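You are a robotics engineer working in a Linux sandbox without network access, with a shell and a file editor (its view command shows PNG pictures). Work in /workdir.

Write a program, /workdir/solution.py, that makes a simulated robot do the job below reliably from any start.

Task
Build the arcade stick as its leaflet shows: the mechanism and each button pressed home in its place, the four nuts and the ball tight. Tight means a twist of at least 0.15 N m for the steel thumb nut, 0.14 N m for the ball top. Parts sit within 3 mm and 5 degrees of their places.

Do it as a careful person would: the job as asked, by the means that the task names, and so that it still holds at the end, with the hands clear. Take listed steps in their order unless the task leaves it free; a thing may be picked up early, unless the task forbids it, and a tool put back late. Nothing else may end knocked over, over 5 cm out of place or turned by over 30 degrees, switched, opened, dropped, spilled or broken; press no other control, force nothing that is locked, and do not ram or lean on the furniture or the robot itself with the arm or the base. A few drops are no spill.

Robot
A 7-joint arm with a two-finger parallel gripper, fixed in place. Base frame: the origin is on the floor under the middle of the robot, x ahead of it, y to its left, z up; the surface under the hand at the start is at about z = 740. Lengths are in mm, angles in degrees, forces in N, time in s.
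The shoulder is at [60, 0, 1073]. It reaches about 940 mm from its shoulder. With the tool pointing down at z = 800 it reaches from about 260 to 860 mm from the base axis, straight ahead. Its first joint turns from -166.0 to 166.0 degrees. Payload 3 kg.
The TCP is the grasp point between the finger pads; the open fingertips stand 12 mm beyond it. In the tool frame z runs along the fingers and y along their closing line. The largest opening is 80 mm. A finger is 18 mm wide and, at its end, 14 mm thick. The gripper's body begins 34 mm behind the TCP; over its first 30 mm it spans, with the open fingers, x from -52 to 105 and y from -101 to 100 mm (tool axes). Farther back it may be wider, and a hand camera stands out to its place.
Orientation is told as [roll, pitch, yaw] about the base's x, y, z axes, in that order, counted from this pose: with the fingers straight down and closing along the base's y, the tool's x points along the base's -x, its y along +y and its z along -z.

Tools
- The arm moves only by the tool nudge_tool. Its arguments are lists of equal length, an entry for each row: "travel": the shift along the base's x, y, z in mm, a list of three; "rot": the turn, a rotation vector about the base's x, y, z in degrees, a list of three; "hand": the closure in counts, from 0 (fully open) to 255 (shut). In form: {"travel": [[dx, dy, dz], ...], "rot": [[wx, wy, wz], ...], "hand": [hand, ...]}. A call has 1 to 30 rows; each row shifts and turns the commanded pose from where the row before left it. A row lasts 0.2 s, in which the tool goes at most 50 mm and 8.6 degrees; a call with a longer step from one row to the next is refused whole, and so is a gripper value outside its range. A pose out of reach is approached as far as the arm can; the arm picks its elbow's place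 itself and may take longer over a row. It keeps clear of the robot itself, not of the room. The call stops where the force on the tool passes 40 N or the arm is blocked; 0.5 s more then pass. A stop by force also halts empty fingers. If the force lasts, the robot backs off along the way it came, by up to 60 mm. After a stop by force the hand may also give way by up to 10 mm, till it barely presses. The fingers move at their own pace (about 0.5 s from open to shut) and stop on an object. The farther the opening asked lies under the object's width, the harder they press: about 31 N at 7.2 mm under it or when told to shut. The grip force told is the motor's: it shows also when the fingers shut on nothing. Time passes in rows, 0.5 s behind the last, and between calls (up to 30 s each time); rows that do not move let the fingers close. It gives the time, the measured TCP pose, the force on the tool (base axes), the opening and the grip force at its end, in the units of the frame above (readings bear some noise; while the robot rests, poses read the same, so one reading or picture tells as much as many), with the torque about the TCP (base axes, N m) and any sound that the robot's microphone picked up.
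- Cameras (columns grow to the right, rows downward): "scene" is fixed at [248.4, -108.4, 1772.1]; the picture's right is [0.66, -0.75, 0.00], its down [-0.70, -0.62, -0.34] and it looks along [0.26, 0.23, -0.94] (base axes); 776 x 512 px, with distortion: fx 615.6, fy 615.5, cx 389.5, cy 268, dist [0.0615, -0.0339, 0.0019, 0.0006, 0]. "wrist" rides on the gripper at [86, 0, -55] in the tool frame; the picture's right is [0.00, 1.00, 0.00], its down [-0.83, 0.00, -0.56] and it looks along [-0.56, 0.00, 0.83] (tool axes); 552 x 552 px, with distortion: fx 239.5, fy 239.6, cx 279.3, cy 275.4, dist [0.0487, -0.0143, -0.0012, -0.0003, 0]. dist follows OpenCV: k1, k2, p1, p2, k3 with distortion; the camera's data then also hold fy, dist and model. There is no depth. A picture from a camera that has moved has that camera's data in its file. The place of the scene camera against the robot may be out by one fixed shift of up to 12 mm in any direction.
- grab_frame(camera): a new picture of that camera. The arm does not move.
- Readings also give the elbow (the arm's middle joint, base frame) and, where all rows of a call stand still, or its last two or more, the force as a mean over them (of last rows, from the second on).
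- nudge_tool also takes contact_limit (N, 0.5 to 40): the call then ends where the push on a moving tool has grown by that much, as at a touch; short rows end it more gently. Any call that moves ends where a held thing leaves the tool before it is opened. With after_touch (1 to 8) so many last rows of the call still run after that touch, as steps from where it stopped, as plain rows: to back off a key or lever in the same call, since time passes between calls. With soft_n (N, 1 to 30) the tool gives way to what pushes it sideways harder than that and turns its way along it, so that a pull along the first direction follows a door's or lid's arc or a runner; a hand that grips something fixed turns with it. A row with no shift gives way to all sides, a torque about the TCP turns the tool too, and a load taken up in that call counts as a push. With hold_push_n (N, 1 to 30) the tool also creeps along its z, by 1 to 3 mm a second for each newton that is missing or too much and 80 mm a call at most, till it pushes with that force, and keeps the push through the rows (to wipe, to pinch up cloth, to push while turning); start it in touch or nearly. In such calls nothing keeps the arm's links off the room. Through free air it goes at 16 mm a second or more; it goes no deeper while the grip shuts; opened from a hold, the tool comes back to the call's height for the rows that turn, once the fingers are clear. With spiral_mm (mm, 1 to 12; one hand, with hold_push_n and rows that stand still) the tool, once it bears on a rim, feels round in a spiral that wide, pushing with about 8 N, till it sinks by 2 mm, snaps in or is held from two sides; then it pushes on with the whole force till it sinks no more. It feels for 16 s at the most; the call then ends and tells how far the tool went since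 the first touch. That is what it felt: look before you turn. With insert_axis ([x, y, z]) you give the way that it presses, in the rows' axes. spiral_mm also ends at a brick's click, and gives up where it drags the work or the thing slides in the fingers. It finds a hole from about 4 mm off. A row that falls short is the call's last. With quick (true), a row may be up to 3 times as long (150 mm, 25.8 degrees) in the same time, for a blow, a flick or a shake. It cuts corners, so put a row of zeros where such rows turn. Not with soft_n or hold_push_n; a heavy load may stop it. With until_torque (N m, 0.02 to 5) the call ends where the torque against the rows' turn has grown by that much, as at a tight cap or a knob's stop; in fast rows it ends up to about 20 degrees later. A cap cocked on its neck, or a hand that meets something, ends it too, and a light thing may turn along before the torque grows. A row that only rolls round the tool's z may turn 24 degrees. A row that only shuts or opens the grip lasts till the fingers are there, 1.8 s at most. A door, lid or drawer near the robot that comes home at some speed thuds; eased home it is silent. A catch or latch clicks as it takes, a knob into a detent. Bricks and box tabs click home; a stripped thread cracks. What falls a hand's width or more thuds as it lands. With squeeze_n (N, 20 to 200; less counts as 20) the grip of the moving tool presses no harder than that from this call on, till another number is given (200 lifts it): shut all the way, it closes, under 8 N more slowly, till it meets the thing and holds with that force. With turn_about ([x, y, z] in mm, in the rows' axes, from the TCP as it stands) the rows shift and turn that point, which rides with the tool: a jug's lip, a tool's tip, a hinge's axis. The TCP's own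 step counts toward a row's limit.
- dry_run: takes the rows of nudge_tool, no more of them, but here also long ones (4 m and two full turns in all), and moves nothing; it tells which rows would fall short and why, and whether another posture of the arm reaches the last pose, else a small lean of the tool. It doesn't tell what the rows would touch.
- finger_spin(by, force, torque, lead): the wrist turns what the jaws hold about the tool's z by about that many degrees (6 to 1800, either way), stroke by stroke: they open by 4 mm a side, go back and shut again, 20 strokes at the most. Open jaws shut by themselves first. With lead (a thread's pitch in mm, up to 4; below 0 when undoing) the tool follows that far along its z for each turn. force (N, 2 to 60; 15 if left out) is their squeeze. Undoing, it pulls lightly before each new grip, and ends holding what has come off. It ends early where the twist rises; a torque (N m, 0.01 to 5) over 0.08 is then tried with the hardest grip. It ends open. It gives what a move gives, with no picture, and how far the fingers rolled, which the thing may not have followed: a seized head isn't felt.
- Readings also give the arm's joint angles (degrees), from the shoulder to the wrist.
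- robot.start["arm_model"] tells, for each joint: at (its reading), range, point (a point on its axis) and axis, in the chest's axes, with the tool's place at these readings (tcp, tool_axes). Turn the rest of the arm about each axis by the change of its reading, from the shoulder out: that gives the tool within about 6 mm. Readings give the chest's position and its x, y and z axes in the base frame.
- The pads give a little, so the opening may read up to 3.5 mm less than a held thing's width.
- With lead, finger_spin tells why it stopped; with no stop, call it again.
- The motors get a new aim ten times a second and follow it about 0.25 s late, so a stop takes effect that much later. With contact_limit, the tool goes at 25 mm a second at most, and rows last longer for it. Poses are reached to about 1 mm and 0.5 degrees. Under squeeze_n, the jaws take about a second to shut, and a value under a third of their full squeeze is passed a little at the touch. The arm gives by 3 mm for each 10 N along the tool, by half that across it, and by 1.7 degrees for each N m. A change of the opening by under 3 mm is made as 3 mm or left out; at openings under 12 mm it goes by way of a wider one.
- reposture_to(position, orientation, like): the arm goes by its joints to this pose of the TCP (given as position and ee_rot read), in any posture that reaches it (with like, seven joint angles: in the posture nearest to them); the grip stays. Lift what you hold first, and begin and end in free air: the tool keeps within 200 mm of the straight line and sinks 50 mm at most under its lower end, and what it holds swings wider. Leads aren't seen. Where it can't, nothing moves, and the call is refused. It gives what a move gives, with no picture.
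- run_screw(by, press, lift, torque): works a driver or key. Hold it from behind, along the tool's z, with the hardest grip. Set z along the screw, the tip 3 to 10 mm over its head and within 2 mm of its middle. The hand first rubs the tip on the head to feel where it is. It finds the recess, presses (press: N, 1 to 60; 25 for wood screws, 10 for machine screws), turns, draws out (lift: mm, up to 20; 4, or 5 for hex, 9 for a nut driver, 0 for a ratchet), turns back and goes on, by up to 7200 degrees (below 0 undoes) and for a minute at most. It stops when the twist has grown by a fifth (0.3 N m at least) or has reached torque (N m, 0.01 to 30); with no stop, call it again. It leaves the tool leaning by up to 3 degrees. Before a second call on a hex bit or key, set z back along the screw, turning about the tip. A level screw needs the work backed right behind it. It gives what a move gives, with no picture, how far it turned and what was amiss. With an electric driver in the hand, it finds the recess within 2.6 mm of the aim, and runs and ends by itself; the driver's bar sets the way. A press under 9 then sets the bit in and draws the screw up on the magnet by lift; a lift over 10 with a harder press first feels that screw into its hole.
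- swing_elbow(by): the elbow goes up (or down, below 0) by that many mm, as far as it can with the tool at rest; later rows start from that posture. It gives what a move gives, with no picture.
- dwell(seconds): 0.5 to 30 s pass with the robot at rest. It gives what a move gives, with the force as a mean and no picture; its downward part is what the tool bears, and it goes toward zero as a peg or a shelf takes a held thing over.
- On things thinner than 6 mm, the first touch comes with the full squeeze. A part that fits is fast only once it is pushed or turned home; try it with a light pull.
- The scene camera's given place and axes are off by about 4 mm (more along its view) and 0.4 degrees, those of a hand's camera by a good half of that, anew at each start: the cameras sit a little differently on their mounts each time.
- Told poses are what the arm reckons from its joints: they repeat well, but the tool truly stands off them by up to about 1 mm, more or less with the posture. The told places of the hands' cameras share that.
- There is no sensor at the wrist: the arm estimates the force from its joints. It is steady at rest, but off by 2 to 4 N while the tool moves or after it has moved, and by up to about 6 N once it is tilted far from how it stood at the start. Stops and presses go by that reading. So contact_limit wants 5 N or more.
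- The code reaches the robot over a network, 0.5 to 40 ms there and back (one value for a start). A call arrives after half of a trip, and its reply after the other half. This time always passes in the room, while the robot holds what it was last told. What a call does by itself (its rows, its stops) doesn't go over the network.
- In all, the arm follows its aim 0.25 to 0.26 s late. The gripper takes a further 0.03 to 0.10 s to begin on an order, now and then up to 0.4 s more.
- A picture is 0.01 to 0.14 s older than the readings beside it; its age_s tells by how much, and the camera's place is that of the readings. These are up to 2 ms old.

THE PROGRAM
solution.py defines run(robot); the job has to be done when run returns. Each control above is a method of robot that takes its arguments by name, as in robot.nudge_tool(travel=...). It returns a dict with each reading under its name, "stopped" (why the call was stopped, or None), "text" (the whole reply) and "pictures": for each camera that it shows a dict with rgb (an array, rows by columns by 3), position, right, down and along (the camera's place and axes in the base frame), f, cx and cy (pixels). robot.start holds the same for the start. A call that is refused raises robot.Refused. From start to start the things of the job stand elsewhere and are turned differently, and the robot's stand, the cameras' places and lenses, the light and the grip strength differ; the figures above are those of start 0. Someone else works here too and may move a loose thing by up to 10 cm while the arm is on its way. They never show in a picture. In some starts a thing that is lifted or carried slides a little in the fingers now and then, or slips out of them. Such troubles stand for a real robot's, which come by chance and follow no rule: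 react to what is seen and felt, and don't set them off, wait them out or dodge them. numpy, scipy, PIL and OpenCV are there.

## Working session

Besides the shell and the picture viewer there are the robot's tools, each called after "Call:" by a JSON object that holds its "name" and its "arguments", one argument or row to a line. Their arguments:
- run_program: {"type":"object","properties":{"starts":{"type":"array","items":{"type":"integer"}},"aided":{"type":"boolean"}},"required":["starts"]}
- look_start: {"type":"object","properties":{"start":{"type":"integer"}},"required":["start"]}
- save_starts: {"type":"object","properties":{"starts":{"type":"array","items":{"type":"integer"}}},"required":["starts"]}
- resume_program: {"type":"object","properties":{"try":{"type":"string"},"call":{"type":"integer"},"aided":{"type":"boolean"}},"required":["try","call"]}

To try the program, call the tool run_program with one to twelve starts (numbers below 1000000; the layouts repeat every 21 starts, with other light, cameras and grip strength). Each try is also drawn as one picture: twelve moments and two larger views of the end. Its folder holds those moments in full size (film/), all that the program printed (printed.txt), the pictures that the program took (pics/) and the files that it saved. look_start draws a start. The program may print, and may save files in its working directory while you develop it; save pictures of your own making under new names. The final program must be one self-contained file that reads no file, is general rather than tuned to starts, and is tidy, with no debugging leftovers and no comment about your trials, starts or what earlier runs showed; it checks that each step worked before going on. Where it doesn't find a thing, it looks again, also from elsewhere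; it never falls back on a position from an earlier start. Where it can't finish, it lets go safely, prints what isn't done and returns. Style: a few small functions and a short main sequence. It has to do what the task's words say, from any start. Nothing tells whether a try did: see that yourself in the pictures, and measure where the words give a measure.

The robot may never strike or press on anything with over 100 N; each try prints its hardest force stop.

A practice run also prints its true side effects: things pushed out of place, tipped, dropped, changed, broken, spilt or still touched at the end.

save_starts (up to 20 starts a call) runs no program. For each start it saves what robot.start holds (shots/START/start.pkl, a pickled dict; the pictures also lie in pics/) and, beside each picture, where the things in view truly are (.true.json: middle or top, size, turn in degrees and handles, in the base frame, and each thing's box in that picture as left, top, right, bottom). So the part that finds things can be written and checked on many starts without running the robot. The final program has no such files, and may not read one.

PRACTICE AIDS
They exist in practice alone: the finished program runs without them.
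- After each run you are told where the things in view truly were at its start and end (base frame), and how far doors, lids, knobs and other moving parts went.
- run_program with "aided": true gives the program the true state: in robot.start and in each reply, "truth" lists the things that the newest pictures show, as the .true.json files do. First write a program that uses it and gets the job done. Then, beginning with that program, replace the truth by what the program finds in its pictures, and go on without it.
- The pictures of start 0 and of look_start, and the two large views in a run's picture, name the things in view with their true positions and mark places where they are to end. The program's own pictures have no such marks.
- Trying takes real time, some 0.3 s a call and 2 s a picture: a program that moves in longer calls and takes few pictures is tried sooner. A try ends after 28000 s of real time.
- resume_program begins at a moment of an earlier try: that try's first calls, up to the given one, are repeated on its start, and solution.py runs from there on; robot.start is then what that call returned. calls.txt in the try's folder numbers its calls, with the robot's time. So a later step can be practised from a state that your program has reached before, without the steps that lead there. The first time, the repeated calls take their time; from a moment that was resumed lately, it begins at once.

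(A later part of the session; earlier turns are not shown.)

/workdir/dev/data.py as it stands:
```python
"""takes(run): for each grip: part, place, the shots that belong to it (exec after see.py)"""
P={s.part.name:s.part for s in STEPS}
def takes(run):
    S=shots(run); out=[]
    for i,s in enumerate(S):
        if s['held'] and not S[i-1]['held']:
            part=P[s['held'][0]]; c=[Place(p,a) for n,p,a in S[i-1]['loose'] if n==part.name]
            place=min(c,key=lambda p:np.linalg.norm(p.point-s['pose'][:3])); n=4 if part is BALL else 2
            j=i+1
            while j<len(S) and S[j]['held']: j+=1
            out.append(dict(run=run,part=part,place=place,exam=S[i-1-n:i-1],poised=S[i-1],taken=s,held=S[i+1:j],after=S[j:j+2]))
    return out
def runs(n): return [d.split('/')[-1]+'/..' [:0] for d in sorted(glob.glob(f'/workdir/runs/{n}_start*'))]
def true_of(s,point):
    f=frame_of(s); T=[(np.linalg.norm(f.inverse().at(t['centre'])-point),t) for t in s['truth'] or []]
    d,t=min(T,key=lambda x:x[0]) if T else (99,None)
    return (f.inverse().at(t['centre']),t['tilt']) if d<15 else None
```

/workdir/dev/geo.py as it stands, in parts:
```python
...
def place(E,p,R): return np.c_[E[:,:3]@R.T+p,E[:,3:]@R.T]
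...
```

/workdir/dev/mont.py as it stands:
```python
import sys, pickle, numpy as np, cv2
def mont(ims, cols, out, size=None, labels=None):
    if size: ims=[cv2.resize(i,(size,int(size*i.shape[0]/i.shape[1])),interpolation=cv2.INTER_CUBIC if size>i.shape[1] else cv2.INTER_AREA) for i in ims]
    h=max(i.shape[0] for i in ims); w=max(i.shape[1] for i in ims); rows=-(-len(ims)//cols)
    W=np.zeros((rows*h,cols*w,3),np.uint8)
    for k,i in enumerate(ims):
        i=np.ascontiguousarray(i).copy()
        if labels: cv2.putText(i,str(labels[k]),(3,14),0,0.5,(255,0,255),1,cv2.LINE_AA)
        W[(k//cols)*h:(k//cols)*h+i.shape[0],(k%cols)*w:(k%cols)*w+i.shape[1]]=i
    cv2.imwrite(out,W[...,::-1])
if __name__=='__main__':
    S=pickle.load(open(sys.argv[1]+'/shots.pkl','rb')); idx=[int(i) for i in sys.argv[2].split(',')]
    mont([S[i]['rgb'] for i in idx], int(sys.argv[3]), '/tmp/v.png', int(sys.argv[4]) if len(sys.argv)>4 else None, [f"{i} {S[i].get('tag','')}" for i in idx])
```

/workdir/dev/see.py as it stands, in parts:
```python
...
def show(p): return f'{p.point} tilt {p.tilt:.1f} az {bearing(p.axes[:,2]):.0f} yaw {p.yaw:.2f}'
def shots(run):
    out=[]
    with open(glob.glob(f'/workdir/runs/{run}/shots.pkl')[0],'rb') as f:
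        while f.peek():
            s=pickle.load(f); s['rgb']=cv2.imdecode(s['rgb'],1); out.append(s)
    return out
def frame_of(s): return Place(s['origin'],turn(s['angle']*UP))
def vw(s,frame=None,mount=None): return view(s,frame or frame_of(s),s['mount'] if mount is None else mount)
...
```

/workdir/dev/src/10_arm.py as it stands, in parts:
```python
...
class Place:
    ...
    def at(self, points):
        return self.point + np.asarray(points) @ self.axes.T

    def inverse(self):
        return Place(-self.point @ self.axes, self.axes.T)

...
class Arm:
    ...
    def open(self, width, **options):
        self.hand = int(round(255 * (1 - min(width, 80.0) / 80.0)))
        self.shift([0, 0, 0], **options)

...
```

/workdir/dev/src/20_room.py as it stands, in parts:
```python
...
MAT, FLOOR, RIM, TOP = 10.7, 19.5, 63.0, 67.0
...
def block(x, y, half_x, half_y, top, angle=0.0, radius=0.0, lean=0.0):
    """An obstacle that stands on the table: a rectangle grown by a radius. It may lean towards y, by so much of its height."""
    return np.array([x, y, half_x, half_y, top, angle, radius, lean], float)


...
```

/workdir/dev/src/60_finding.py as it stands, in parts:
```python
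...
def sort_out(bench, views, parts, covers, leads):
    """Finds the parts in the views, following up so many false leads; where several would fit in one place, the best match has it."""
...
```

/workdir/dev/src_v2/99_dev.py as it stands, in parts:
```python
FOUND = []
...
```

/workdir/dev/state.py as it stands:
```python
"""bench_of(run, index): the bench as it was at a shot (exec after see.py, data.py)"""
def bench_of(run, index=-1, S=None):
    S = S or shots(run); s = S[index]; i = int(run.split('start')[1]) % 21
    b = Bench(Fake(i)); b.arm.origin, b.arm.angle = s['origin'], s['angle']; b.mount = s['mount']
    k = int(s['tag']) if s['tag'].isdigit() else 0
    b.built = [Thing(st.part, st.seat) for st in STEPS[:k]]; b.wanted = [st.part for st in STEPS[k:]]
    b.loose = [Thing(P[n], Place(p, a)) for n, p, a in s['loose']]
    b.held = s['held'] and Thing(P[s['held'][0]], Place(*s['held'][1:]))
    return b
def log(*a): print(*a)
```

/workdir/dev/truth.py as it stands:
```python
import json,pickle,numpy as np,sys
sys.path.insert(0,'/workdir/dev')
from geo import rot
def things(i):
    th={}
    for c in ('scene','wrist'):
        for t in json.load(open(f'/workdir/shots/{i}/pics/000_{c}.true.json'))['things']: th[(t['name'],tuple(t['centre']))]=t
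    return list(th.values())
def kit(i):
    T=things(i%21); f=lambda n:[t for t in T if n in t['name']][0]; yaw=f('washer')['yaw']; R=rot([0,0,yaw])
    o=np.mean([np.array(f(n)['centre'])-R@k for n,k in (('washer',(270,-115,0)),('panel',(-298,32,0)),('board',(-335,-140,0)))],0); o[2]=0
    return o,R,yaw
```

View /tmp/v.png

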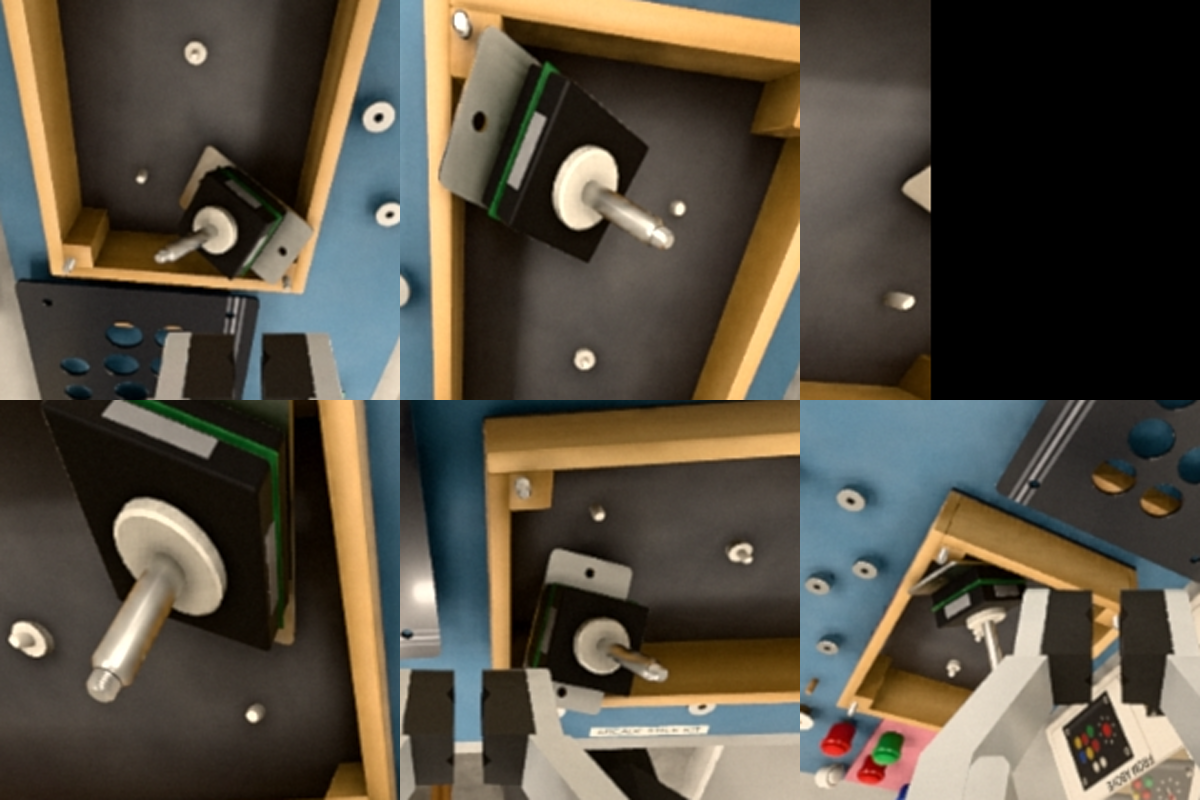

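```bash
cd /workdir; for d in runs/0{25,27,31,41,42}_start*; do awk -v d=$d '/^step/{s=$2" "$3" "$4} /left the tool|slipped out|SLID|thud/{print d, s, substr($0,1,135)}' $d/log.txt; done | sed 's#runs/##' | cut -c1-190
```

```text
025_start16 0 joystick mechanism    SLID
025_start19 0 joystick mechanism    SLID
025_start19 0 joystick mechanism    SLID
025_start19 1 encoder board    SLID
025_start19 9 yellow button    SLID
025_start19 12 blue button    SLID
025_start19 13 white button    SLID
025_start19 13 white button    SLID
025_start19 17 ball top    SLID
025_start20 0 joystick mechanism    SLID
025_start20 0 joystick mechanism    SLID
025_start20 7 green button    SLID
025_start20 8 red button    SLID
025_start20 8 red button    SLID
025_start20 11 yellow button    SLID
025_start20 14 white button    SLID
025_start3 0 joystick mechanism    SLID
025_start3 4 thumb nut    SLID
025_start4 0 joystick mechanism    SLID
025_start4 0 joystick mechanism    SLID
025_start4 2 control panel    SLID
025_start4 5 thumb nut    SLID
025_start4 11 yellow button    SLID
025_start4 11 yellow button    SLID
025_start4 13 white button    SLID
025_start4 13 white button    SLID
025_start6 0 joystick mechanism    SLID
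027_start1 1 encoder board   TROUBLE the encoder board has slipped out [48.1 -0.5 61.1  0.  -0.2 89.9]  0.0
027_start10 5 thumb nut    held 0.37 SLID 0.67 [-5.6 -0.2 12.1] [ -0.3 -16.8   0.3] w 19.2 true [ 0.7  0.  -0.1] T0/0
027_start12 0 joystick mechanism   TROUBLE a move was stopped: stopped in row 6: the held thing left the tool; the commanded pose is now the measured one [-199.9 -149.8
027_start12 2 control panel   TROUBLE a move was stopped: stopped in row 4: the held thing left the tool; the commanded pose is now the measured one [-292.   -35.9
027_start12 5 thumb nut    held 0.50 SLID 0.73 [-1.9  0.3 10.5] [ -0.3 -16.3   0.3] w 19.2 true [ 0.7 -0.6  0.6] T0/0
027_start12 13 white button   TROUBLE a move was stopped: stopped in row 9: the held thing left the tool; the commanded pose is now the measured one [ 94.2  58.2 1
027_start12 13 white button    held 0.70 SLID 0.87 [ 0.5 -0.3 -0.6] [ 0.7 26.9 -1.2] w 25.9 
027_start13 0 joystick mechanism    held 0.61 SLID 0.78 [-1.1  0.4  1.3] [-0.1  6.6 -0.1] w 8.6 true [-0.9 -0.3 -1.6] T1/0
027_start14 4 thumb nut    held 0.51 SLID 0.97 [-2.8 -0.3 -0.4] [ 0.2 -2.6  0. ] w 19.3 true [ 0.1 -0.  -1.2] T0/0
027_start14 5 thumb nut    held 0.42 SLID 0.66 [6.2 1.  1.5] [ -0.3 -20.4   0.2] w 19.3 true [ 0.3  0.3 -0.1] T1/1
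027_start14 6 thumb nut    held 0.47 SLID 0.73 [-4.7  0.1 11.1] [  0.2 -18.6  -0.2] w 19.1 true [-0.7  0.9 -0.5] T1/1
027_start15 3 thumb nut    held 0.50 SLID 0.75 [-0.1 -0.4  5.6] [-0.1 -9.9  0.1] w 18.8 true [-0.2 -0.1 -1. ] T0/0
027_start17 1 encoder board    held 0.65 SLID 0.81 [ 2.7 -0.6 -1.7] [-0.  -1.  -0.1] w 15.1 true [-0.8  0.1  0. ] T0/0
027_start17 2 control panel    held 0.51 SLID 0.78 [ 3.  -0.5 -1.6] [-0.1 -0.2  0.6] w 49.8 true [-0.5  0.1 -0.4] T0/0
027_start17 4 thumb nut    held 0.50 SLID 0.66 [-3.8  0.4 10.7] [ -0.2 -15.3   0.2] w 19.3 true [-0.3  0.1 -0.6] T0/0
027_start8 0 joystick mechanism    held 0.00 SLID 0.62 [-10.1  -0.4   6. ] [0.  0.2 1.3] w 8.3 true [-0.7  0.6 -1.6] T2/1
031_start1 0 joystick mechanism   TROUBLE a move was stopped: stopped in row 5: the held thing left the tool; the commanded pose is now the measured one [-175.  -118.2
031_start1 4 thumb nut   TROUBLE the thumb nut did not come up [122.4 -71.   98.8   0.2  -0.1 135.1] stopped in row 4: the held thing left the tool; the comma
031_start1 4 thumb nut   TROUBLE the thumb nut did not come up [116.3 -73.3  98.3   0.1   0.  165.2] stopped in row 4: the held thing left the tool; the comma
031_start1 4 thumb nut   TROUBLE the thumb nut did not come up [116.5 -72.8  98.8  -0.2   0.  105. ] stopped in row 4: the held thing left the tool; the comma
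031_start1 4 thumb nut   TROUBLE the thumb nut did not come up [122.  -70.6  98.6   0.2  -0.1 195. ] stopped in row 4: the held thing left the tool; the comma
031_start1 4 thumb nut  [122.  -70.6  98.6   0.2  -0.1 195. ] stopped in row 4: the held thing left the tool; the commanded pose is 
031_start11 8 red button   TROUBLE a move was stopped: stopped in row 8: the held thing left the tool; the commanded pose is now the measured one [125.7 -33.8 1
031_start12 3 thumb nut    held 0.45 SLID 0.97 [ 1.4  0.6 -4.3] [-0.3  1.   0. ] w 19.2 true [-0.7 -0.9 -2.7] T0/0
031_start12 3 thumb nut    held 0.43 SLID 0.96 [ 0.3  0.7 -3.3] [-0.1 -0.5 -0. ] w 18.9 true [ 0.2 -1.1 -2.8] T0/0
031_start24 4 thumb nut   TROUBLE the thumb nut did not come up [116.4 -70.4  98.2   0.    0.  134.9] stopped in row 4: the held thing left the tool; the comma
031_start24 4 thumb nut   TROUBLE the thumb nut did not come up [112.1 -69.3  98.2  -0.1   0.2 164.8] stopped in row 4: the held thing left the tool; the comma
031_start24 4 thumb nut   TROUBLE the thumb nut did not come up [116.7 -70.9  98.1   0.    0.  104.9] stopped in row 4: the held thing left the tool; the comma
031_start24 4 thumb nut   TROUBLE the thumb nut did not come up [116.1 -76.   98.   -0.1  -0.3  74.8] stopped in row 4: the held thing left the tool; the comma
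031_start24 4 thumb nut   TROUBLE the thumb nut did not come up [112.2 -69.   98.3  -0.4   0.2 195.1] stopped in row 4: the held thing left the tool; the comma
031_start24 4 thumb nut  [112.2 -69.   98.3  -0.4   0.2 195.1] stopped in row 4: the held thing left the tool; the commanded pose is 
031_start25 0 joystick mechanism    held 0.41 SLID 0.74 [ 3.  -0.1  5.8] [ 0.2 11.9 -1. ] w 8.6 true [ 0.4 -0.6  0.7] T12/1
031_start25 4 thumb nut   TROUBLE a move was stopped: stopped in row 2: the held thing left the tool; the commanded pose is now the measured one [112.5 -78.1 1
031_start25 4 thumb nut   TROUBLE a move was stopped: stopped in row 1: the held thing left the tool; the commanded pose is now the measured one [115.1 -77.   
031_start25 4 thumb nut   TROUBLE the thumb nut did not come up [116.6 -77.4  98.9   0.    0.  119.7] stopped in row 4: the held thing left the tool; the comma
031_start25 4 thumb nut   TROUBLE the thumb nut did not come up [118.7 -72.5  97.8  -0.1  -0.1 150.1] stopped in row 4: the held thing left the tool; the comma
031_start25 4 thumb nut   TROUBLE a move was stopped: stopped in row 1: the held thing left the tool; the commanded pose is now the measured one [119.3 -70.7  
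031_start25 4 thumb nut  [119.3 -70.7  99.6   0.2  -0.1  89.9] stopped in row 1: the held thing left the tool; the commanded pose is 
031_start27 2 control panel    held 0.58 SLID 0.84 [-1.1 -0.4  1.5] [-2.5  0.1 -0.4] w 49.8 true [-1.2 -0.1  1.7] T2/1
031_start27 14 white button   TROUBLE the white button has slipped out [ 380.4 -159.8   56.1   -0.    60.1    0.1]  0.0
031_start27 17 ball top    held 0.48 SLID 0.93 [-1.3 -0.5 -3. ] [-0.  -0.6  0.2] w 32.5 true [ 0.5 -0.1 -2.5] T36/0
031_start27 17 ball top    held 0.50 SLID 0.93 [-0.8 -0.4 -2.5] [-0.   5.6  0.1] w 32.5 true [ 0.8 -0.3 -2.1] T37/0
031_start27 17 ball top    held 0.55 SLID 0.91 [-0.9 -0.4 -2.1] [ 0.1 -5.6  0.1] w 32.2 true [ 0.7 -0.4 -1.3] T37/0
031_start27 17 ball top    held 0.26 SLID 0.97 [ 8.4 -0.6 12.3] [ -0.  -11.7  -0.1] w 32.0 true [ 8.9 -0.4 12. ] T44/0
031_start37 4 thumb nut    held 0.52 SLID 0.93 [-8.6  0.3  2.5] [ 0.2 -5.2  0.1] w 19.2 true [-0.4  0.  -2.3] T0/1
031_start37 4 thumb nut    held 0.53 SLID 0.94 [-5.9  0.3  0.9] [ 0.3 -4.2  0.1] w 18.9 true [ 1.  -0.2 -3.1] T0/0
031_start37 4 thumb nut    held 0.53 SLID 0.93 [-8.6  0.3  2.5] [ 0.2 -5.4  0.1] w 19.2 true [ 0.   0.3 -2.1] T0/0
031_start37 4 thumb nut    held 0.51 SLID 0.95 [-6.2  0.3 -0.2] [ 0.1 -3.5  0. ] w 19.2 true [-0.3  0.  -2.8] T1/0
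042_start1 5 thumb nut   TROUBLE the thumb nut did not come up [ -70.6 -116.3   42.9    0.1  -24.2   90.4] stopped in row 4: the held thing left the tool; the
042_start1 8 red button   TROUBLE a move was stopped: stopped in row 7: the held thing left the tool; the commanded pose is now the measured one [149.9  16.4 1
042_start11 0 joystick mechanism    ~ nudge_tool ['heard: thud']
042_start11 0 joystick mechanism   TROUBLE a move was stopped: stopped in row 9: the held thing left the tool; the commanded pose is now the measured one [-199.7 -149.7
042_start12 0 joystick mechanism   TROUBLE a move was stopped: stopped in row 10: the held thing left the tool; the commanded pose is now the measured one [-69.5  -3.5 
042_start45 4 thumb nut    held 0.49 SLID 0.96 [-5.5 -0.2  0.9] [ 0.3 -2.6  0. ] w 19.2 true [-1.3 -0.  -1.4] T0/0
042_start45 6 thumb nut    ~ nudge_tool ['heard: thud']
042_start45 6 thumb nut   TROUBLE a move was stopped: stopped in row 8: the held thing left the tool; the commanded pose is now the measured one [ 26.4 -98.8 1
042_start45 15 shaft sleeve    held 0.74 SLID 0.98 [-2.8  0.2 -0.2] [-0.4  2.   0.1] w 12.2 true [-0.1  1.1 -1. ] T1/0
042_start46 16 dust washer    held 0.70 SLID 0.9 [-2.9 -0.1  0.2] [ 1.9 -0.9  0.1] w 36.1 true [ 0.2 -0.4 -0.4] T3/0
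042_start49 2 control panel    held 0.47 SLID 0.66 [-0.2  0.6  3.6] [-2.6  0.6 -0.4] w 50.0 true [-1.6  0.2  4.4] T2/0
042_start51 10 red button   TROUBLE the red button did not come up [ 327.5 -160.5   55.7    0.4    0.   104.8] stopped in row 4: the held thing left the tool; th
```

```bash
cd /workdir; for r in 042_start11 042_start12 031_start1 042_start45 042_start1 031_start11; do echo "== $r"; grep -B4 -A1 "left the tool" runs/$r/calls.log | head -14 | cut -c1-200; done; head -30 runs/042_start12/printed.txt
```

```text
== 042_start11
64 138.6 nudge 6  [-211.4 -190.7   77. ] [-0.1, -15.7, 29.7] w 29.3 F [ 0.4 -1.  -0.8] M [0.19, 0.11, 0.11] 
66 141.9 nudge 13 {'contact_limit': 8} [-211.6 -190.6   33. ] [0.2, -16.1, 29.6] w 29.3 F [-0.3 -1.  -0.6] M [0.11, 0.03, 0.2] 
67 142.8 nudge 1 {'squeeze_n': 200.0} [-211.5 -190.7   32.8] [0.2, -16.0, 29.7] w 8.1 F [-0.7 -0.9 -0.5] M [0.15, 0.07, 0.29] 
68 144.2 nudge 4 {'contact_limit': 15} [-212.1 -191.1   48.7] [0.2, -15.9, 29.6] w 8.1 F [-0.1 -0.4 -2.8] M [0.12, 0.08, -0.11] 
69 146.7 nudge 9  [-199.7 -149.7  123.2] [0.0, -0.1, 26.5] w 0.0 F [0.4 0.  0.4] M [-0.02, -0.01, -0.1] stopped in row 9: the held thing left the tool; the commanded pose is now the measured one
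70 147.7 nudge 1 {'squeeze_n': 200} [-199.6 -149.7  123.1] [0.0, -0.1, 26.4] w 6.1 F [0.6 0.1 0.1] M [0.01, 0.0, -0.09] 
== 042_start12
70 141.3 nudge 1  [-200.5 -149.2   73.1] [0.1, 0.1, 90.4] w 29.4 F [ 0.2 -1.2 -0.1] M [-0.03, -0.01, -0.17] 
71 142.0 nudge 1  [-200.7 -149.7   72.8] [0.1, 0.1, 90.4] w 29.4 F [ 0.3 -1.1 -0.3] M [-0.06, -0.01, -0.17] 
72 143.0 nudge 1 {'squeeze_n': 200.0} [-200.8 -151.    72.7] [0.1, 0.1, 90.9] w 9.0 F [ 0.3 -1.4 -0.7] M [-0.05, 0.06, -0.11] 
73 144.3 nudge 4 {'contact_limit': 15} [-201.2 -150.3   88.6] [0.1, 0.1, 90.9] w 9.0 F [ 1.1 -1.1 -1.7] M [0.08, 0.08, -0.21] 
74 146.8 nudge 10  [-69.5  -3.5 144.7] [-0.3, 0.0, 44.7] w 0.0 F [-0.3 -0.4 -0.2] M [-0.11, 0.13, -0.1] stopped in row 10: the held thing left the tool; the commanded pose is now the measured on
75 148.1 nudge 1 {'squeeze_n': 200} [-69.7  -3.8 144.4] [-0.3, 0.0, 44.8] w 6.1 F [-0.1 -0.5 -0.5] M [-0.06, 0.09, -0.11] 
== 031_start1
71 145.7 nudge 1  [-199.6 -145.1   72.6] [0.5, 0.2, 104.0] w 28.3 F [-0.3 -0.4  0.3] M [-0.1, -0.31, 0.08] 
72 146.4 nudge 1  [-199.4 -145.4   72.4] [-0.2, -0.1, 103.9] w 28.3 F [ 0.4 -0.8 -0.4] M [0.05, -0.2, 0.16] 
73 147.4 nudge 1 {'squeeze_n': 200.0} [-199.5 -145.6   72.4] [-0.1, -0.1, 104.5] w 8.8 F [ 0.4 -0.5  0.2] M [0.07, -0.11, 0.22] 
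74 148.7 nudge 4 {'contact_limit': 15} [-199.  -145.8   87.9] [-0.1, -0.1, 104.4] w 8.8 F [ 0.1  0.6 -2.8] M [-0.1, -0.03, -0.07] 
75 150.0 nudge 12  [-175.  -118.2  145.1] [0.0, 0.1, 92.4] w 0.0 F [-0.1  0.4  0.9] M [-0.2, -0.17, 0.09] stopped in row 5: the held thing left the tool; the commanded pose is now the measured one
76 151.0 nudge 1 {'squeeze_n': 200} [-174.5 -118.2  144.9] [-0.1, 0.2, 92.4] w 6.1 F [-0.6  0.3  1. ] M [-0.14, -0.18, 0.06] 
--
945 3442.6 nudge 1  [121.8 -71.4  82.3] [0.2, -0.3, 89.7] w 31.9 F [-1.3 -0.7  0.4] M [-0.11, -0.21, -0.03] 
946 3443.3 nudge 1  [120.9 -71.2  81.3] [-0.2, 0.2, 89.7] w 31.9 F [-1.2 -0.8  0.1] M [-0.1, -0.19, -0.07] 
947 3444.0 nudge 1  [121.  -71.2  82.7] [-0.2, 0.2, 89.7] w 31.9 F [-0.8 -0.6  0. ] M [-0.04, -0.12, -0.05] 
948 3445.3 nudge 1 {'squeeze_n': 20} [121.2 -71.2  82.7] [-0.2, 0.2, 89.7] w 19.1 F [-0.6 -0.4  0.1] M [-0.08, -0.08, -0.11] 
949 3446.9 nudge 4 {'contact_limit': 15} [122.4 -71.   98.8] [0.2, -0.1, 89.8] w 0.0 F [-1.3  0.3  1.1] M [-0.04, -0.12, -0.08] stopped in row 4: the held thing left the tool; the commanded pose is no
950 3447.8 nudge 1 {'squeeze_n': 200} [122.4 -71.   98.8] [0.2, -0.1, 89.8] w 6.1 F [-1.4  0.3  1.1] M [-0.04, -0.14, -0.08] 
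--
== 042_start45
436 1107.5 nudge 6 {'contact_limit': 8} [  60.  -138.9   25.9] [-0.1, -0.3, 44.8] w 31.9 F [-0.6  1.   1. ] M [-0.2, -0.05, 0.03] 
437 1108.2 nudge 1  [  60.3 -139.7   25.9] [0.0, 0.2, 44.5] w 31.9 F [-0.6  1.1  0.6] M [-0.02, 0.08, -0.07] 
438 1109.5 nudge 1 {'squeeze_n': 20} [  60.5 -139.7   25.9] [0.0, 0.2, 44.5] w 19.2 F [-0.7  1.1  0.5] M [-0.02, 0.06, -0.06] 
439 1110.9 nudge 4 {'contact_limit': 15} [  60.2 -140.4   41.6] [-0.1, 0.2, 44.5] w 19.2 F [ 0.1  0.5 -2.5] M [-0.04, -0.05, -0.06] 
440 1112.8 nudge 14  [ 26.4 -98.8 131.8] [-0.2, 0.5, 46.4] w 8.8 F [-0.2 -0.5 -1. ] M [-0.03, -0.2, -0.03] stopped in row 8: the held thing left the tool; the commanded pose is now the measured one
441 1113.8 nudge 1 {'squeeze_n': 200} [ 26.3 -99.  131.9] [-0.2, 0.6, 46.4] w 14.8 F [-1.1  0.9  0.4] M [-0.15, -0.06, -0.1] 
== 042_start1
329 793.3 nudge 10  [ -70.1 -117.    46.9] [-0.3, -24.1, 44.9] w 31.7 F [-0.8 -1.2  1.9] M [-0.08, -0.1, 0.02] 
330 794.2 nudge 1  [ -70.4 -116.1   47.3] [0.1, -23.8, 44.8] w 31.7 F [-0.4 -0.9  0.4] M [0.0, -0.07, -0.04] 
332 796.0 nudge 6 {'contact_limit': 8} [ -69.9 -116.    27.2] [0.1, -24.1, 45.1] w 31.7 F [-0.2 -1.6  0.9] M [0.06, -0.35, -0.1] 
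333 797.1 nudge 1 {'squeeze_n': 20} [ -70.2 -116.1   27.3] [0.1, -24.1, 45.2] w 19.3 F [-0.1 -1.9  0.6] M [0.11, -0.32, -0.12] 
334 798.6 nudge 4 {'contact_limit': 15} [ -70.6 -116.3   42.9] [0.1, -24.2, 45.2] w 0.0 F [ 0.4 -0.6  0.5] M [0.15, -0.11, -0.18] stopped in row 4: the held thing left the tool; the commanded pose is 
335 799.5 nudge 1 {'squeeze_n': 200} [ -70.5 -116.4   42.9] [0.1, -24.2, 45.2] w 6.1 F [ 0.4 -0.6  0.5] M [0.14, -0.12, -0.18] 
--
582 1425.5 nudge 1  [260.1  59.3  46.8] [0.3, 0.0, 90.2] w 44.7 F [-0.6 -1.4  1.3] M [0.09, -0.29, 0.14] 
583 1426.3 nudge 1  [260.1  58.2  46.7] [-0.2, 0.0, 89.7] w 44.7 F [-0.9 -0.9 -0.3] M [-0.03, -0.26, 0.12] 
584 1427.2 nudge 1 {'squeeze_n': 200.0} [259.9  58.3  46.7] [-0.2, 0.0, 89.7] w 31.3 F [-0.8 -0.4  0.4] M [-0.06, -0.25, 0.13] 
585 1428.5 nudge 4 {'contact_limit': 15} [260.3  58.7  62.7] [-0.2, 0.0, 89.7] w 31.3 F [-2.  -0.6 -0.5] M [-0.03, -0.14, -0.07] 
586 1430.4 nudge 10  [149.9  16.4 111.5] [0.1, 0.2, 97.5] w 0.0 F [-0.4 -0.6  1.3] M [0.07, -0.02, -0.06] stopped in row 7: the held thing left the tool; the commanded pose is now the measured one
587 1431.3 nudge 1 {'squeeze_n': 200} [150.2  16.2 111.4] [0.2, 0.1, 97.6] w 6.1 F [-1.1  0.1  1.2] M [-0.08, -0.11, -0.11] 
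== 031_start11
891 2597.8 nudge 1  [286.3 -56.4  65.7] [0.1, 0.0, 59.3] w 45.2 F [-3.5  0.4  2.3] M [-0.38, -0.2, 0.05] 
893 2599.8 nudge 7 {'contact_limit': 8} [286.1 -56.8  44.1] [0.1, 0.0, 59.3] w 45.2 F [-2.4  0.5  1.9] M [-0.07, -0.01, 0.29] 
894 2600.8 nudge 1 {'squeeze_n': 200.0} [286.4 -56.8  44.2] [-0.2, 0.0, 59.2] w 31.3 F [-2.1  0.6  1.9] M [-0.03, -0.02, 0.16] 
895 2602.1 nudge 4 {'contact_limit': 15} [286.  -56.3  60. ] [-0.2, 0.0, 59.2] w 31.3 F [-1.9  1.1  1.4] M [-0.05, 0.04, -0.08] 
896 2604.2 nudge 10  [125.7 -33.8 111.3] [-0.3, 0.0, 79.3] w 0.0 F [-2.1 -0.9  2.1] M [0.17, -0.12, 0.15] stopped in row 8: the held thing left the tool; the commanded pose is now the measured one
897 2605.3 nudge 1 {'squeeze_n': 200} [125.7 -34.  111.1] [-0.2, -0.1, 79.3] w 6.1 F [-2.4 -1.3  2.2] M [0.21, -0.15, 0.15] 
Trouble with the joystick mechanism: a move was stopped: stopped in row 10: the held thing left the tool; the commanded pose is now the measured one.
Trouble with the joystick mechanism: there is no way to take the joystick mechanism upright.
Trouble with the joystick mechanism: there is no way to take the joystick mechanism upright.
Trouble with the joystick mechanism: there is no way to take the joystick mechanism upright.
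Trouble with the joystick mechanism: there is no way to take the joystick mechanism upright.
Trouble with the joystick mechanism: there is no way to take the joystick mechanism upright.
Trouble with the joystick mechanism: there is no way to take the joystick mechanism upright.
FAILED 0 the joystick mechanism could not be built in
```

```bash
cd /workdir; cat > /tmp/a.py <<'E'
exec(open('/workdir/dev/see.py').read()); exec(open('/workdir/dev/data.py').read()); exec(open('/workdir/dev/state.py').read())
for run in ('042_start51','042_start58'):
    S=shots(run); idx=[i for i,s in enumerate(S) if s['tag']=='survey']
    b=bench_of(run,idx[0],S); V=[vw(S[i]) for i in idx[:6]]
    FOUND.clear(); things=sort_out(b,V,[p for p in b.wanted if p.colour=='red'],[block(0,0,130,85,RIM)],3)
    f=frame_of(S[idx[0]])
    print(run,len(idx),[(t['name'],f.inverse().at(t['centre']).round(),t['tilt']) for t in S[idx[4]]['truth']+S[idx[5]]['truth'] if 'ball' in t['name']][:1])
    for t,m in FOUND: print('  ',t.part.name,round(m,2),show(t.place),t.place.at(t.part.middle), any(t is x for x in things))
E
python3 /tmp/a.py; grep -n "stock" runs/042_start5[18]/log.txt
```

```text
042_start51 6 [('ball top', array([ 327., -159.,   27.]), 0)]
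   ball top 0.92 [260.11  58.47  18.1 ] tilt 0.2 az 60 yaw 0.24 [260.14  58.52  33.42] True
   ball top 0.91 [ 328.16 -159.95   10.03] tilt 0.1 az 49 yaw 0.30 [ 328.18 -159.93   25.35] False
   red button 0.91 [259.81  57.66  12.87] tilt 0.1 az -46 yaw -0.07 [259.85  57.62  36.76] False
   ball top 0.83 [326.09  -8.63  17.44] tilt 0.0 az 25 yaw 0.08 [326.1   -8.63  32.76] False
   red button 0.82 [325.1   -9.23  12.6 ] tilt 0.7 az 87 yaw 0.01 [325.12  -8.92  36.49] True
   red button 0.8 [ 327.93 -157.64    7.35] tilt 0.4 az 34 yaw 0.10 [ 328.09 -157.54   31.24] True
042_start58 6 [('ball top', array([ 171., -103.,   27.]), 0)]
   ball top 0.92 [260.08  58.32  17.97] tilt 0.0 az -141 yaw 0.07 [260.08  58.32  33.29] True
   ball top 0.9 [ 171.91 -103.72   11.09] tilt 0.1 az -161 yaw 0.07 [ 171.89 -103.73   26.41] False
   red button 0.9 [260.12  57.7   12.9 ] tilt 0.4 az -164 yaw 0.06 [259.97  57.65  36.79] False
   red button 0.85 [324.01  -8.44  12.92] tilt 0.9 az 18 yaw 0.01 [324.36  -8.33  36.81] True
   ball top 0.84 [326.15  -8.84  17.6 ] tilt 0.1 az -37 yaw -0.05 [326.16  -8.85  32.92] False
   red button 0.81 [ 172.3  -103.02    6.38] tilt 0.4 az 14 yaw -0.04 [ 172.46 -102.98   30.28] True
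runs/042_start51/log.txt:4:stock 18 missing []
runs/042_start51/log.txt:86:stock 12 missing []
runs/042_start58/log.txt:4:stock 18 missing []
```

```bash
cd /workdir; sed -n '/^step 17/,$p' runs/042_start44/log.txt | cut -c1-200; for s in 1 11 41 42 45 46 49 57; do sed -n '/^step 17/,$p' runs/042_start$s/log.txt | grep -E "lowered|held|take|heard" | cut -c1-170 | sed "s/^/$s /"; done
```

```text
step 17 ball top call 869 t 1928.7 wall 02:22:55 cpu 98
  examine ball top 0.96 0.96 4 [406.4 124.   11.7] T0.1 az-42 yaw-0.0 [-1.3  2.1  0.2]
   ball votes -0.2 1.0
  take ball top [406.4 123.9  10.7] T0.0 az0 yaw0.0 (array([406.4, 123.9,  29.2,   0. ,   0. , 120. ]), 47, -106)
   poised 0.95 1
   held 0.96  0.92 [-1.   0.1 -0.9] [-0.  -0.3 -0.2] w 32.8 true [ 0.  -0.1 -0.9] T0/0
   lowered 5.7 [-0.2  0.8] [-1.2, -0.9, 5.4] False
   spin [-70.   -4.4 117.8] fingers rolled: 0.0 | strokes: 0 | stopped: the jaws are shut, and hold nothing 0.0
  TROUBLE the ball top is not on its thread [-70.   -4.  116.   -0.2  -0.2 165.1]  0.0
  at seat 0.08 [ 2.7  0.5 -0.5] 0.1 0.0
stock 1 missing []
  examine ball top 0.82 0.82 4 [-167.5   47.7   12.2] T0.1 az-52 yaw-0.1 [-0.7 -0.4 -0.4]
   ball votes 18.4 1.5
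  take ball top [-152.9   47.7   22.3] T69.6 az-180 yaw-0.4 (array([-167.5,   47.7,   35. ,  -15. ,   -7.2,    5.9]), 47, 41)
   poised 0.94 1
   set down 0 [-181.6 -136.    35.3    0.    61.6  255. ]
   held 0.95  0.95 [1.  0.4 1.4] [-0.   2.1  0.2] w 32.8 true [-0.6  1.5  1. ] T69/0
   touch 1.0
  examine ball top 0.95 0.95 4 [-179.  -130.8   13.4] T0.4 az42 yaw-121.3 [ 1.1 -0.5 -4.8]
   ball votes 28.5 2.7
  take ball top [-171.1 -117.9   24.1] T76.3 az-121 yaw-23.1 (array([-178.9, -130.7,   27.8,    0. ,  -24. ,   58.6]), 47, -2)
   poised 0.9 1
   set down 0 [-180.2 -130.1   26.2    0.    52.4  195. ]
   held 0.94  0.94 [-0.8  0.2 -0.6] [-0.1 -0.9 -0.3] w 33.0 true [ 0.2  0.9 -0.6] T2/0
   touch 0.7
  examine ball top 0.96 0.96 4 [-180.4 -129.8   11.8] T0.1 az140 yaw136.5 [-0.3 -0.5  0.3]
   ball votes 0.4 1.1
  take ball top [-180.4 -129.8   10.7] T0.0 az0 yaw0.0 (array([-180.4, -129.8,   29.2,    0. ,    0. ,  180. ]), 47, -106)
   poised 0.92 1
   held 0.93  0.91 [-0.5  0.2 -0.2] [ 0.   0.6 -0.2] w 32.5 true [0.6 0.7 0.2] T0/0
   lowered 5.4 [ 0.4 -1.1] [-5.3, -2.7, 6.6] False
   spin [-70.4  -5.3 119. ] fingers rolled: 1080.0 | strokes: 7 0.1
   spin [-69.6  -4.8 117.6] fingers rolled: 312.0 | strokes: 4 | stopped: the twist at the wrist rose to the torque asked for 0.1
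   ~ nudge_tool ['heard: pop']
   ~ nudge_tool ['heard: snap']
   wring 0.4 0.0 = 0.4 [-69.7  -4.3 115.5]
  at seat 0.96 [ 0.2 -0.8  1.7] 0.1 0.1
DONE 1067 2316.1 snap
1    ~ nudge_tool ['heard: snap']
1    push [-70.2  -3.6 114.9] [-1.2, -2.8, 22.0] heard: snap
1   take ball top [ 248.8 -167.4   10.7] T0.0 az0 yaw0.0 (array([ 248.8, -167.4,   29.2,    0. ,    0. ,  120. ]), 47, -106)
1    held 0.80  0.94 [-0.4  0.7 -1.6] [-0.  -0.9 -0. ] w 33.2 true [ 0.1  0.5 -0.1] T0/0
1    ~ nudge_tool ['heard: pop']
1    lowered 4.2 [ 0.  -0.4] [-0.7, -0.6, 2.7] False
1    ~ nudge_tool ['heard: snap']
11   take ball top [ 233.4 -184.7   10.7] T0.0 az0 yaw0.0 (array([ 233.4, -184.7,   29.2,    0. ,    0. ,  120. ]), 47, -106)
11    held 0.96  0.95 [ 0.2 -0.  -0.7] [-0.  0.  0.] w 32.5 true [ 0.7 -0.5  0. ] T1/1
11    ~ nudge_tool ['heard: pop']
11    lowered 4.1 [0.1 0.6] [-1.9, -1.6, 3.9] False
11    ~ nudge_tool ['heard: snap']
41   take ball top [ 213.6 -154.8   10.7] T0.0 az0 yaw0.0 (array([ 213.6, -154.8,   29.2,    0. ,    0. ,  135. ]), 47, -106)
41    held 0.94  0.94 [-0.5 -0.2 -0.6] [ 0.  -0.5 -0. ] w 32.9 true [-0.1 -0.3 -0.8] T1/0
41    lowered 5.0 [-0.7  0.1] [-1.9, -0.3, 4.7] False
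41    ~ finger_spin ['heard: pop']
41    spin [-70.8  -4.8 117.5] heard: pop | fingers rolled: 0.0 | strokes: 1 | stopped: it has come off its thread and is still held 18.5
41    ~ nudge_tool ['heard: snap']
42   take ball top [ 416.7 -108.5   10.7] T0.0 az0 yaw0.0 (array([ 416.7, -108.5,   29.2,    0. ,    0. ,  105. ]), 47, -106)
42    held 0.90  0.93 [-1.   0.  -0.1] [-0.  -5.7  0.1] w 33.0 true [-0.4  0.4  0.1] T0/0
42    ~ nudge_tool ['heard: pop']
42    lowered 4.2 [-0.1  0.3] [-0.3, -0.2, 2.8] False
42    ~ nudge_tool ['heard: snap']
45   take ball top [497.  123.   32.9] T179.7 az-92 yaw-3.4 (array([497. , 122.9,  17.4,   0. , -23.7, 120. ]), 47, 65)
45    held 0.95  0.97 [ 0.5 -0.5 -0.6] [ 0.7 -4.7 -0.9] w 32.5 true [ 0.1  0.1 -0.2] T102/102
45   take ball top [ 395.6 -159.7   31.7] T103.4 az-178 yaw-170.1 (array([ 380.5, -160.2,   28.1,    0. ,    8. , -178.1]), 47, 54)
45    held 0.86  0.9 [-2.6 -0.6  0.6] [-0.  -6.4 -0.3] w 32.5 true [-0.5 -0.   0.5] T89/90
45   take ball top [ 385.3 -177.9   25.2] T81.1 az106 yaw13.0 (array([ 381.2, -163.2,   27.7,    0. ,  -28. ,  -74.5]), 47, -2)
45    held 0.93  0.95 [ 1.3 -0.5 -1.4] [-0.   1.4 -0.1] w 32.5 true [ 0.3 -0.4 -0.4] T4/0
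45   take ball top [ 380.5 -160.6   10.7] T0.0 az0 yaw0.0 (array([ 380.5, -160.6,   29.2,    0. ,    0. ,  120. ]), 47, -106)
45    held 0.95  0.95 [-0.4  0.2 -1.3] [ 0.  -0.4 -0. ] w 33.1 true [-0.5  0.2 -0.4] T0/0
45    ~ nudge_tool ['heard: pop']
45    lowered 4.2 [ 0.3 -0.1] [2.1, 1.8, 5.0] False
45    ~ nudge_tool ['heard: snap']
46   take ball top [375.2 -78.6  10.7] T0.0 az0 yaw0.0 (array([375.2, -78.6,  29.2,   0. ,   0. , 105. ]), 47, -106)
46    held 0.96  0.96 [ 0.3  0.4 -1.1] [ 0.  -0.7 -0.1] w 33.1 true [-0.5  0.8 -0.2] T0/0
46    ~ nudge_tool ['heard: pop']
46    lowered 4.5 [-0.3 -0.1] [-1.4, -1.2, 5.4] False
46    ~ nudge_tool ['heard: snap']
49   take ball top [436.6  30.4  10.7] T0.0 az0 yaw0.0 (array([436.6,  30.4,  29.2,   0. ,   0. , 165. ]), 47, -105)
49    held 0.93  0.94 [-0.2  0.5 -0.9] [-0.1  6.6 -0.1] w 32.6 true [-1.1 -0.1 -0.8] T1/0
49    lowered 4.3 [ 0.3 -0. ] [-0.1, -1.5, 1.4] False
49    ~ finger_spin ['heard: pop']
49    spin [-69.   -3.9 116.4] heard: pop | fingers rolled: 456.0 | strokes: 4 | stopped: it has come off its thread and is still held 17.8
49    ~ nudge_tool ['heard: snap']
57   take ball top [435.7 -78.4  10.7] T0.0 az0 yaw0.0 (array([435.7, -78.4,  29.2,   0. ,   0. , 105. ]), 47, -106)
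57    held 0.92  0.93 [-0.2  0.5 -1.4] [ 0.1  0.1 -0. ] w 33.3 true [ 0.5 -0.2 -0.9] T1/0
57    lowered 3.9 [-0.1  0. ] [1.2, 0.9, 1.7] False
57    ~ finger_spin ['heard: pop']
57    spin [-70.1  -4.5 117.8] heard: pop | fingers rolled: 285.0 | strokes: 3 | stopped: it has come off its thread and is still held 17.6
57    ~ nudge_tool ['heard: snap']
```

```bash
cd /workdir; sed -n '/^step 3/,/^step 7/p' runs/042_start45/log.txt | cut -c1-190 | grep -v poised
```

```text
step 3 thumb nut call 145 t 285.5 wall 01:57:06 cpu 41
  follow 0.91 [ 0.2 -0.7 -0.7] 0.0
  examine thumb nut 1.01 1.01 2 [  84.4 -143.9   11.5] T0.6 az-117 yaw-0.0 [0.2 1.  0.1]
  take thumb nut [  84.3 -144.    10.7] T0.0 az63 yaw-0.0 (array([  84.3, -144. ,   25.7,    0. ,    0. ,  105. ]), 32, -104)
   held 0.96  0.96 [-0.1 -0.2 -1. ] [ 0.  -0.2  0. ] w 19.1 true [ 0.3 -0.  -0.5] T0/0
   lowered 5.6 [0.2 0.4] [-0.3, 2.2, 1.8] True
   spin [-115.3  -71.3   83.1] fingers rolled: 1090.0 | strokes: 7 0.0
   spin [-115.5  -71.4   83.3] fingers rolled: 943.0 | strokes: 8 | stopped: the twist at the wrist rose to the torque asked for 0.1
   wring 0.12 -0.02 = 0.14 [-115.6  -70.8   85.4]
   wring 0.13 0.07 = 0.06 [-116.5  -70.1   84.4]
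   wring 0.07 0.02 = 0.05 [-115.9  -69.6   84.3]
   wring 0.14 -0.02 = 0.16 [-115.2  -69.5   84.2]
  at seat 0.99 [ 0.3 -0.8  0.8] 0.5 -0.0
step 4 thumb nut call 218 t 520.1 wall 02:02:04 cpu 44
  follow 0.85 [ 0.1  0.8 -0.4] 0.0
  examine thumb nut 1.0 1.0 2 [ -29.7 -122.    11.6] T1.3 az-121 yaw-0.0 [-0.1  0.1  0.3]
  take thumb nut [ -29.8 -122.2   10.7] T0.0 az-121 yaw-0.0 (array([ -29.8, -122.2,   25.7,   -0. ,   -0. ,   90. ]), 32, -103)
   held 0.49 SLID 0.96 [-5.5 -0.2  0.9] [ 0.3 -2.6  0. ] w 19.2 true [-1.3 -0.  -1.4] T0/0
  TROUBLE the thumb nut has slid in the fingers [115.9 -70.9 100.7  -0.2  -0.  135. ]  19.2
   set down 0 [  61.1 -164.8   27.5    0.     2.5  105. ]
   held 0.95  0.95 [0.7 0.1 0. ] [ 0.2 -0.1  0. ] w 19.2 true [ 4.7  0.5 -2.4] T2/1
   touch 0.6
  follow 0.86 [-0.1  0.4 -0.5] 0.0
  examine thumb nut 1.0 1.0 2 [  61.3 -164.8   11.5] T1.0 az-113 yaw15.0 [ 1.1 -5.4  0.1]
  take thumb nut [  61.2 -165.    10.7] T0.0 az-113 yaw15.0 (array([  61.2, -165. ,   25.7,   -0. ,   -0. ,  105. ]), 32, -105)
   held 0.96  0.96 [-0.5 -0.1 -1.1] [-0.1 -0.4 -0. ] w 19.1 true [-1.   0.6 -0.1] T0/0
   lowered 5.7 [0.3 0.1] [-0.8, -0.1, 3.8] False
   spin [115.8 -70.7  83.4] fingers rolled: 1070.0 | strokes: 7 0.0
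   spin [116.  -71.7  84.7] fingers rolled: 954.0 | strokes: 9 | stopped: the twist at the wrist rose to the torque asked for 0.1
   wring 0.13 0.01 = 0.12 [116.5 -70.9  85.3]
   wring 0.13 -0.03 = 0.16 [115.8 -70.   84.1]
   wring 0.19 -0.06 = 0.25 [116.6 -69.7  84.2]
   wring 0.2 0.06 = 0.14 [117.4 -70.2  84.2]
  at seat 0.99 [-0.1 -0.8  0.5] 0.2 0.0
step 5 thumb nut call 325 t 808.2 wall 02:07:14 cpu 48
  follow 0.88 [-0.9 -0.9 -0.6] 0.0
  examine thumb nut 1.0 1.0 2 [ -92.9 -125.7   11.3] T1.2 az-113 yaw-0.0 [ 0.6  0.5 -0.5]
  take thumb nut [ -93.  -125.9   10.7] T0.0 az-112 yaw-0.0 (array([ -93. , -125.9,   25.7,    0. ,    0. ,  -90. ]), 32, -101)
   held 0.94  0.94 [-0.3  0.  -1. ] [-0.  0. -0.] w 19.1 true [ 0.5  0.6 -0.5] T0/0
   lowered 4.8 [ 0.1 -0. ] [0.5, 1.0, 1.6] True
   spin [116.3  70.5  82.5] fingers rolled: 1060.0 | strokes: 7 0.1
   spin [116.7  70.1  82. ] fingers rolled: 970.0 | strokes: 9 | stopped: the twist at the wrist rose to the torque asked for 0.1
   wring 0.25 0.01 = 0.24 [116.1  71.7  84.2]
   wring 0.03 -0.05 = 0.08 [117.   73.1  84.2]
   wring 0.13 0.01 = 0.12 [117.5  71.9  84.3]
   wring 0.07 -0.06 = 0.13 [118.1  71.8  84.5]
  at seat 0.97 [ 0.4 -0.5  0.7] 0.5 -0.0
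step 6 thumb nut call 398 t 1050.3 wall 02:11:20 cpu 50
  follow 0.93 [ 0.4 -0.8 -0.8] 0.0
  examine thumb nut 1.02 1.02 2 [  83.7 -108.1   11.5] T0.5 az-143 yaw-0.0 [ 0.6  1.9 -0.1]
  take thumb nut [  83.7 -108.2   10.7] T0.0 az37 yaw0.0 (array([  83.7, -114. ,   26.3,    0. ,  -12. ,   90. ]), 27, 45)
   set down 0 [  62.3 -145.6   26.5    0.   -11.9  105. ]
   held 0.75  0.91 [-0.7 -0.9 -1. ] [ 0.1  0.6 -0.1] w 19.1 true [-0.2 -0.7 -0.7] T1/1
   touch -0.4
  examine thumb nut 1.01 1.01 2 [  60.5 -139.4   11.4] T1.0 az-126 yaw15.0 [0.9 0.  1.1]
  take thumb nut [  60.4 -139.6   10.7] T0.0 az54 yaw15.0 (array([  60.4, -139.6,   25.7,    0. ,    0. ,   90. ]), 32, -103)
   ~ nudge_tool ['heard: thud']
  TROUBLE a move was stopped: stopped in row 8: the held thing left the tool; the commanded pose is now the measured one [ 26.4 -98.8 131.8  -0.2   0.5  91.6] heard: thud | stopped in row 8:
stock 12 missing []
  follow 0.9 [-0.1 -0.  -0.7] 0.0
  examine thumb nut 0.93 0.93 2 [  18.3 -132.9    9.1] T0.6 az-133 yaw-0.0 [0.4 0.4 0.2]
  take thumb nut [  18.2 -133.    10.7] T0.0 az-133 yaw-0.0 (array([  18.2, -133. ,   25.7,   -0. ,   -0. ,   90. ]), 32, -105)
   held 0.53  0.76 [-5.  -0.1  5.8] [-0.2 12.1  0.1] w 18.8 true [-0.3 -0.2  2.8] T179/0
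   lowered 4.3 [ 0.5 -0.5] [0.7, 1.4, 1.7] False
   spin [-115.5   70.6   84.2] fingers rolled: 1040.0 | strokes: 7 0.1
   spin [-117.3   70.6   82.2] fingers rolled: 1080.0 | strokes: 7 0.0
   wring 0.09 0.05 = 0.04 [-115.8   71.9   85. ]
   wring -0.08 -0.12 = 0.04 [-115.5   71.1   84.9]
   wring -0.16 -0.1 = -0.06 [-116.4   70.6   85.4]
   wring 0.05 0.0 = 0.05 [-116.    71.1   85.1]
   spin [-116.    71.    84.2] fingers rolled: 1080.0 | strokes: 7 0.1
   wring 0.03 -0.02 = 0.05 [-115.5   71.3   85.5]
   wring 0.0 -0.07 = 0.07 [-116.    71.    84.9]
   wring 0.07 -0.03 = 0.1 [-115.9   71.1   85. ]
   wring -0.04 -0.07 = 0.03 [-116.    71.3   84.2]
   spin [-116.1   70.9   83.7] fingers rolled: 1080.0 | strokes: 7 0.2
   wring -0.07 -0.04 = -0.03 [-116.2   71.1   85.1]
   wring 0.05 0.02 = 0.03 [-116.    71.2   85.5]
   wring 0.08 -0.01 = 0.09 [-116.    71.3   85.3]
   wring -0.12 -0.14 = 0.02 [-115.4   71.5   84.7]
  at seat 0.88 [ 0.7  0.5 -2.3] 0.7 -0.0
step 7 green button call 598 t 1621.7 wall 02:20:04 cpu 67
```

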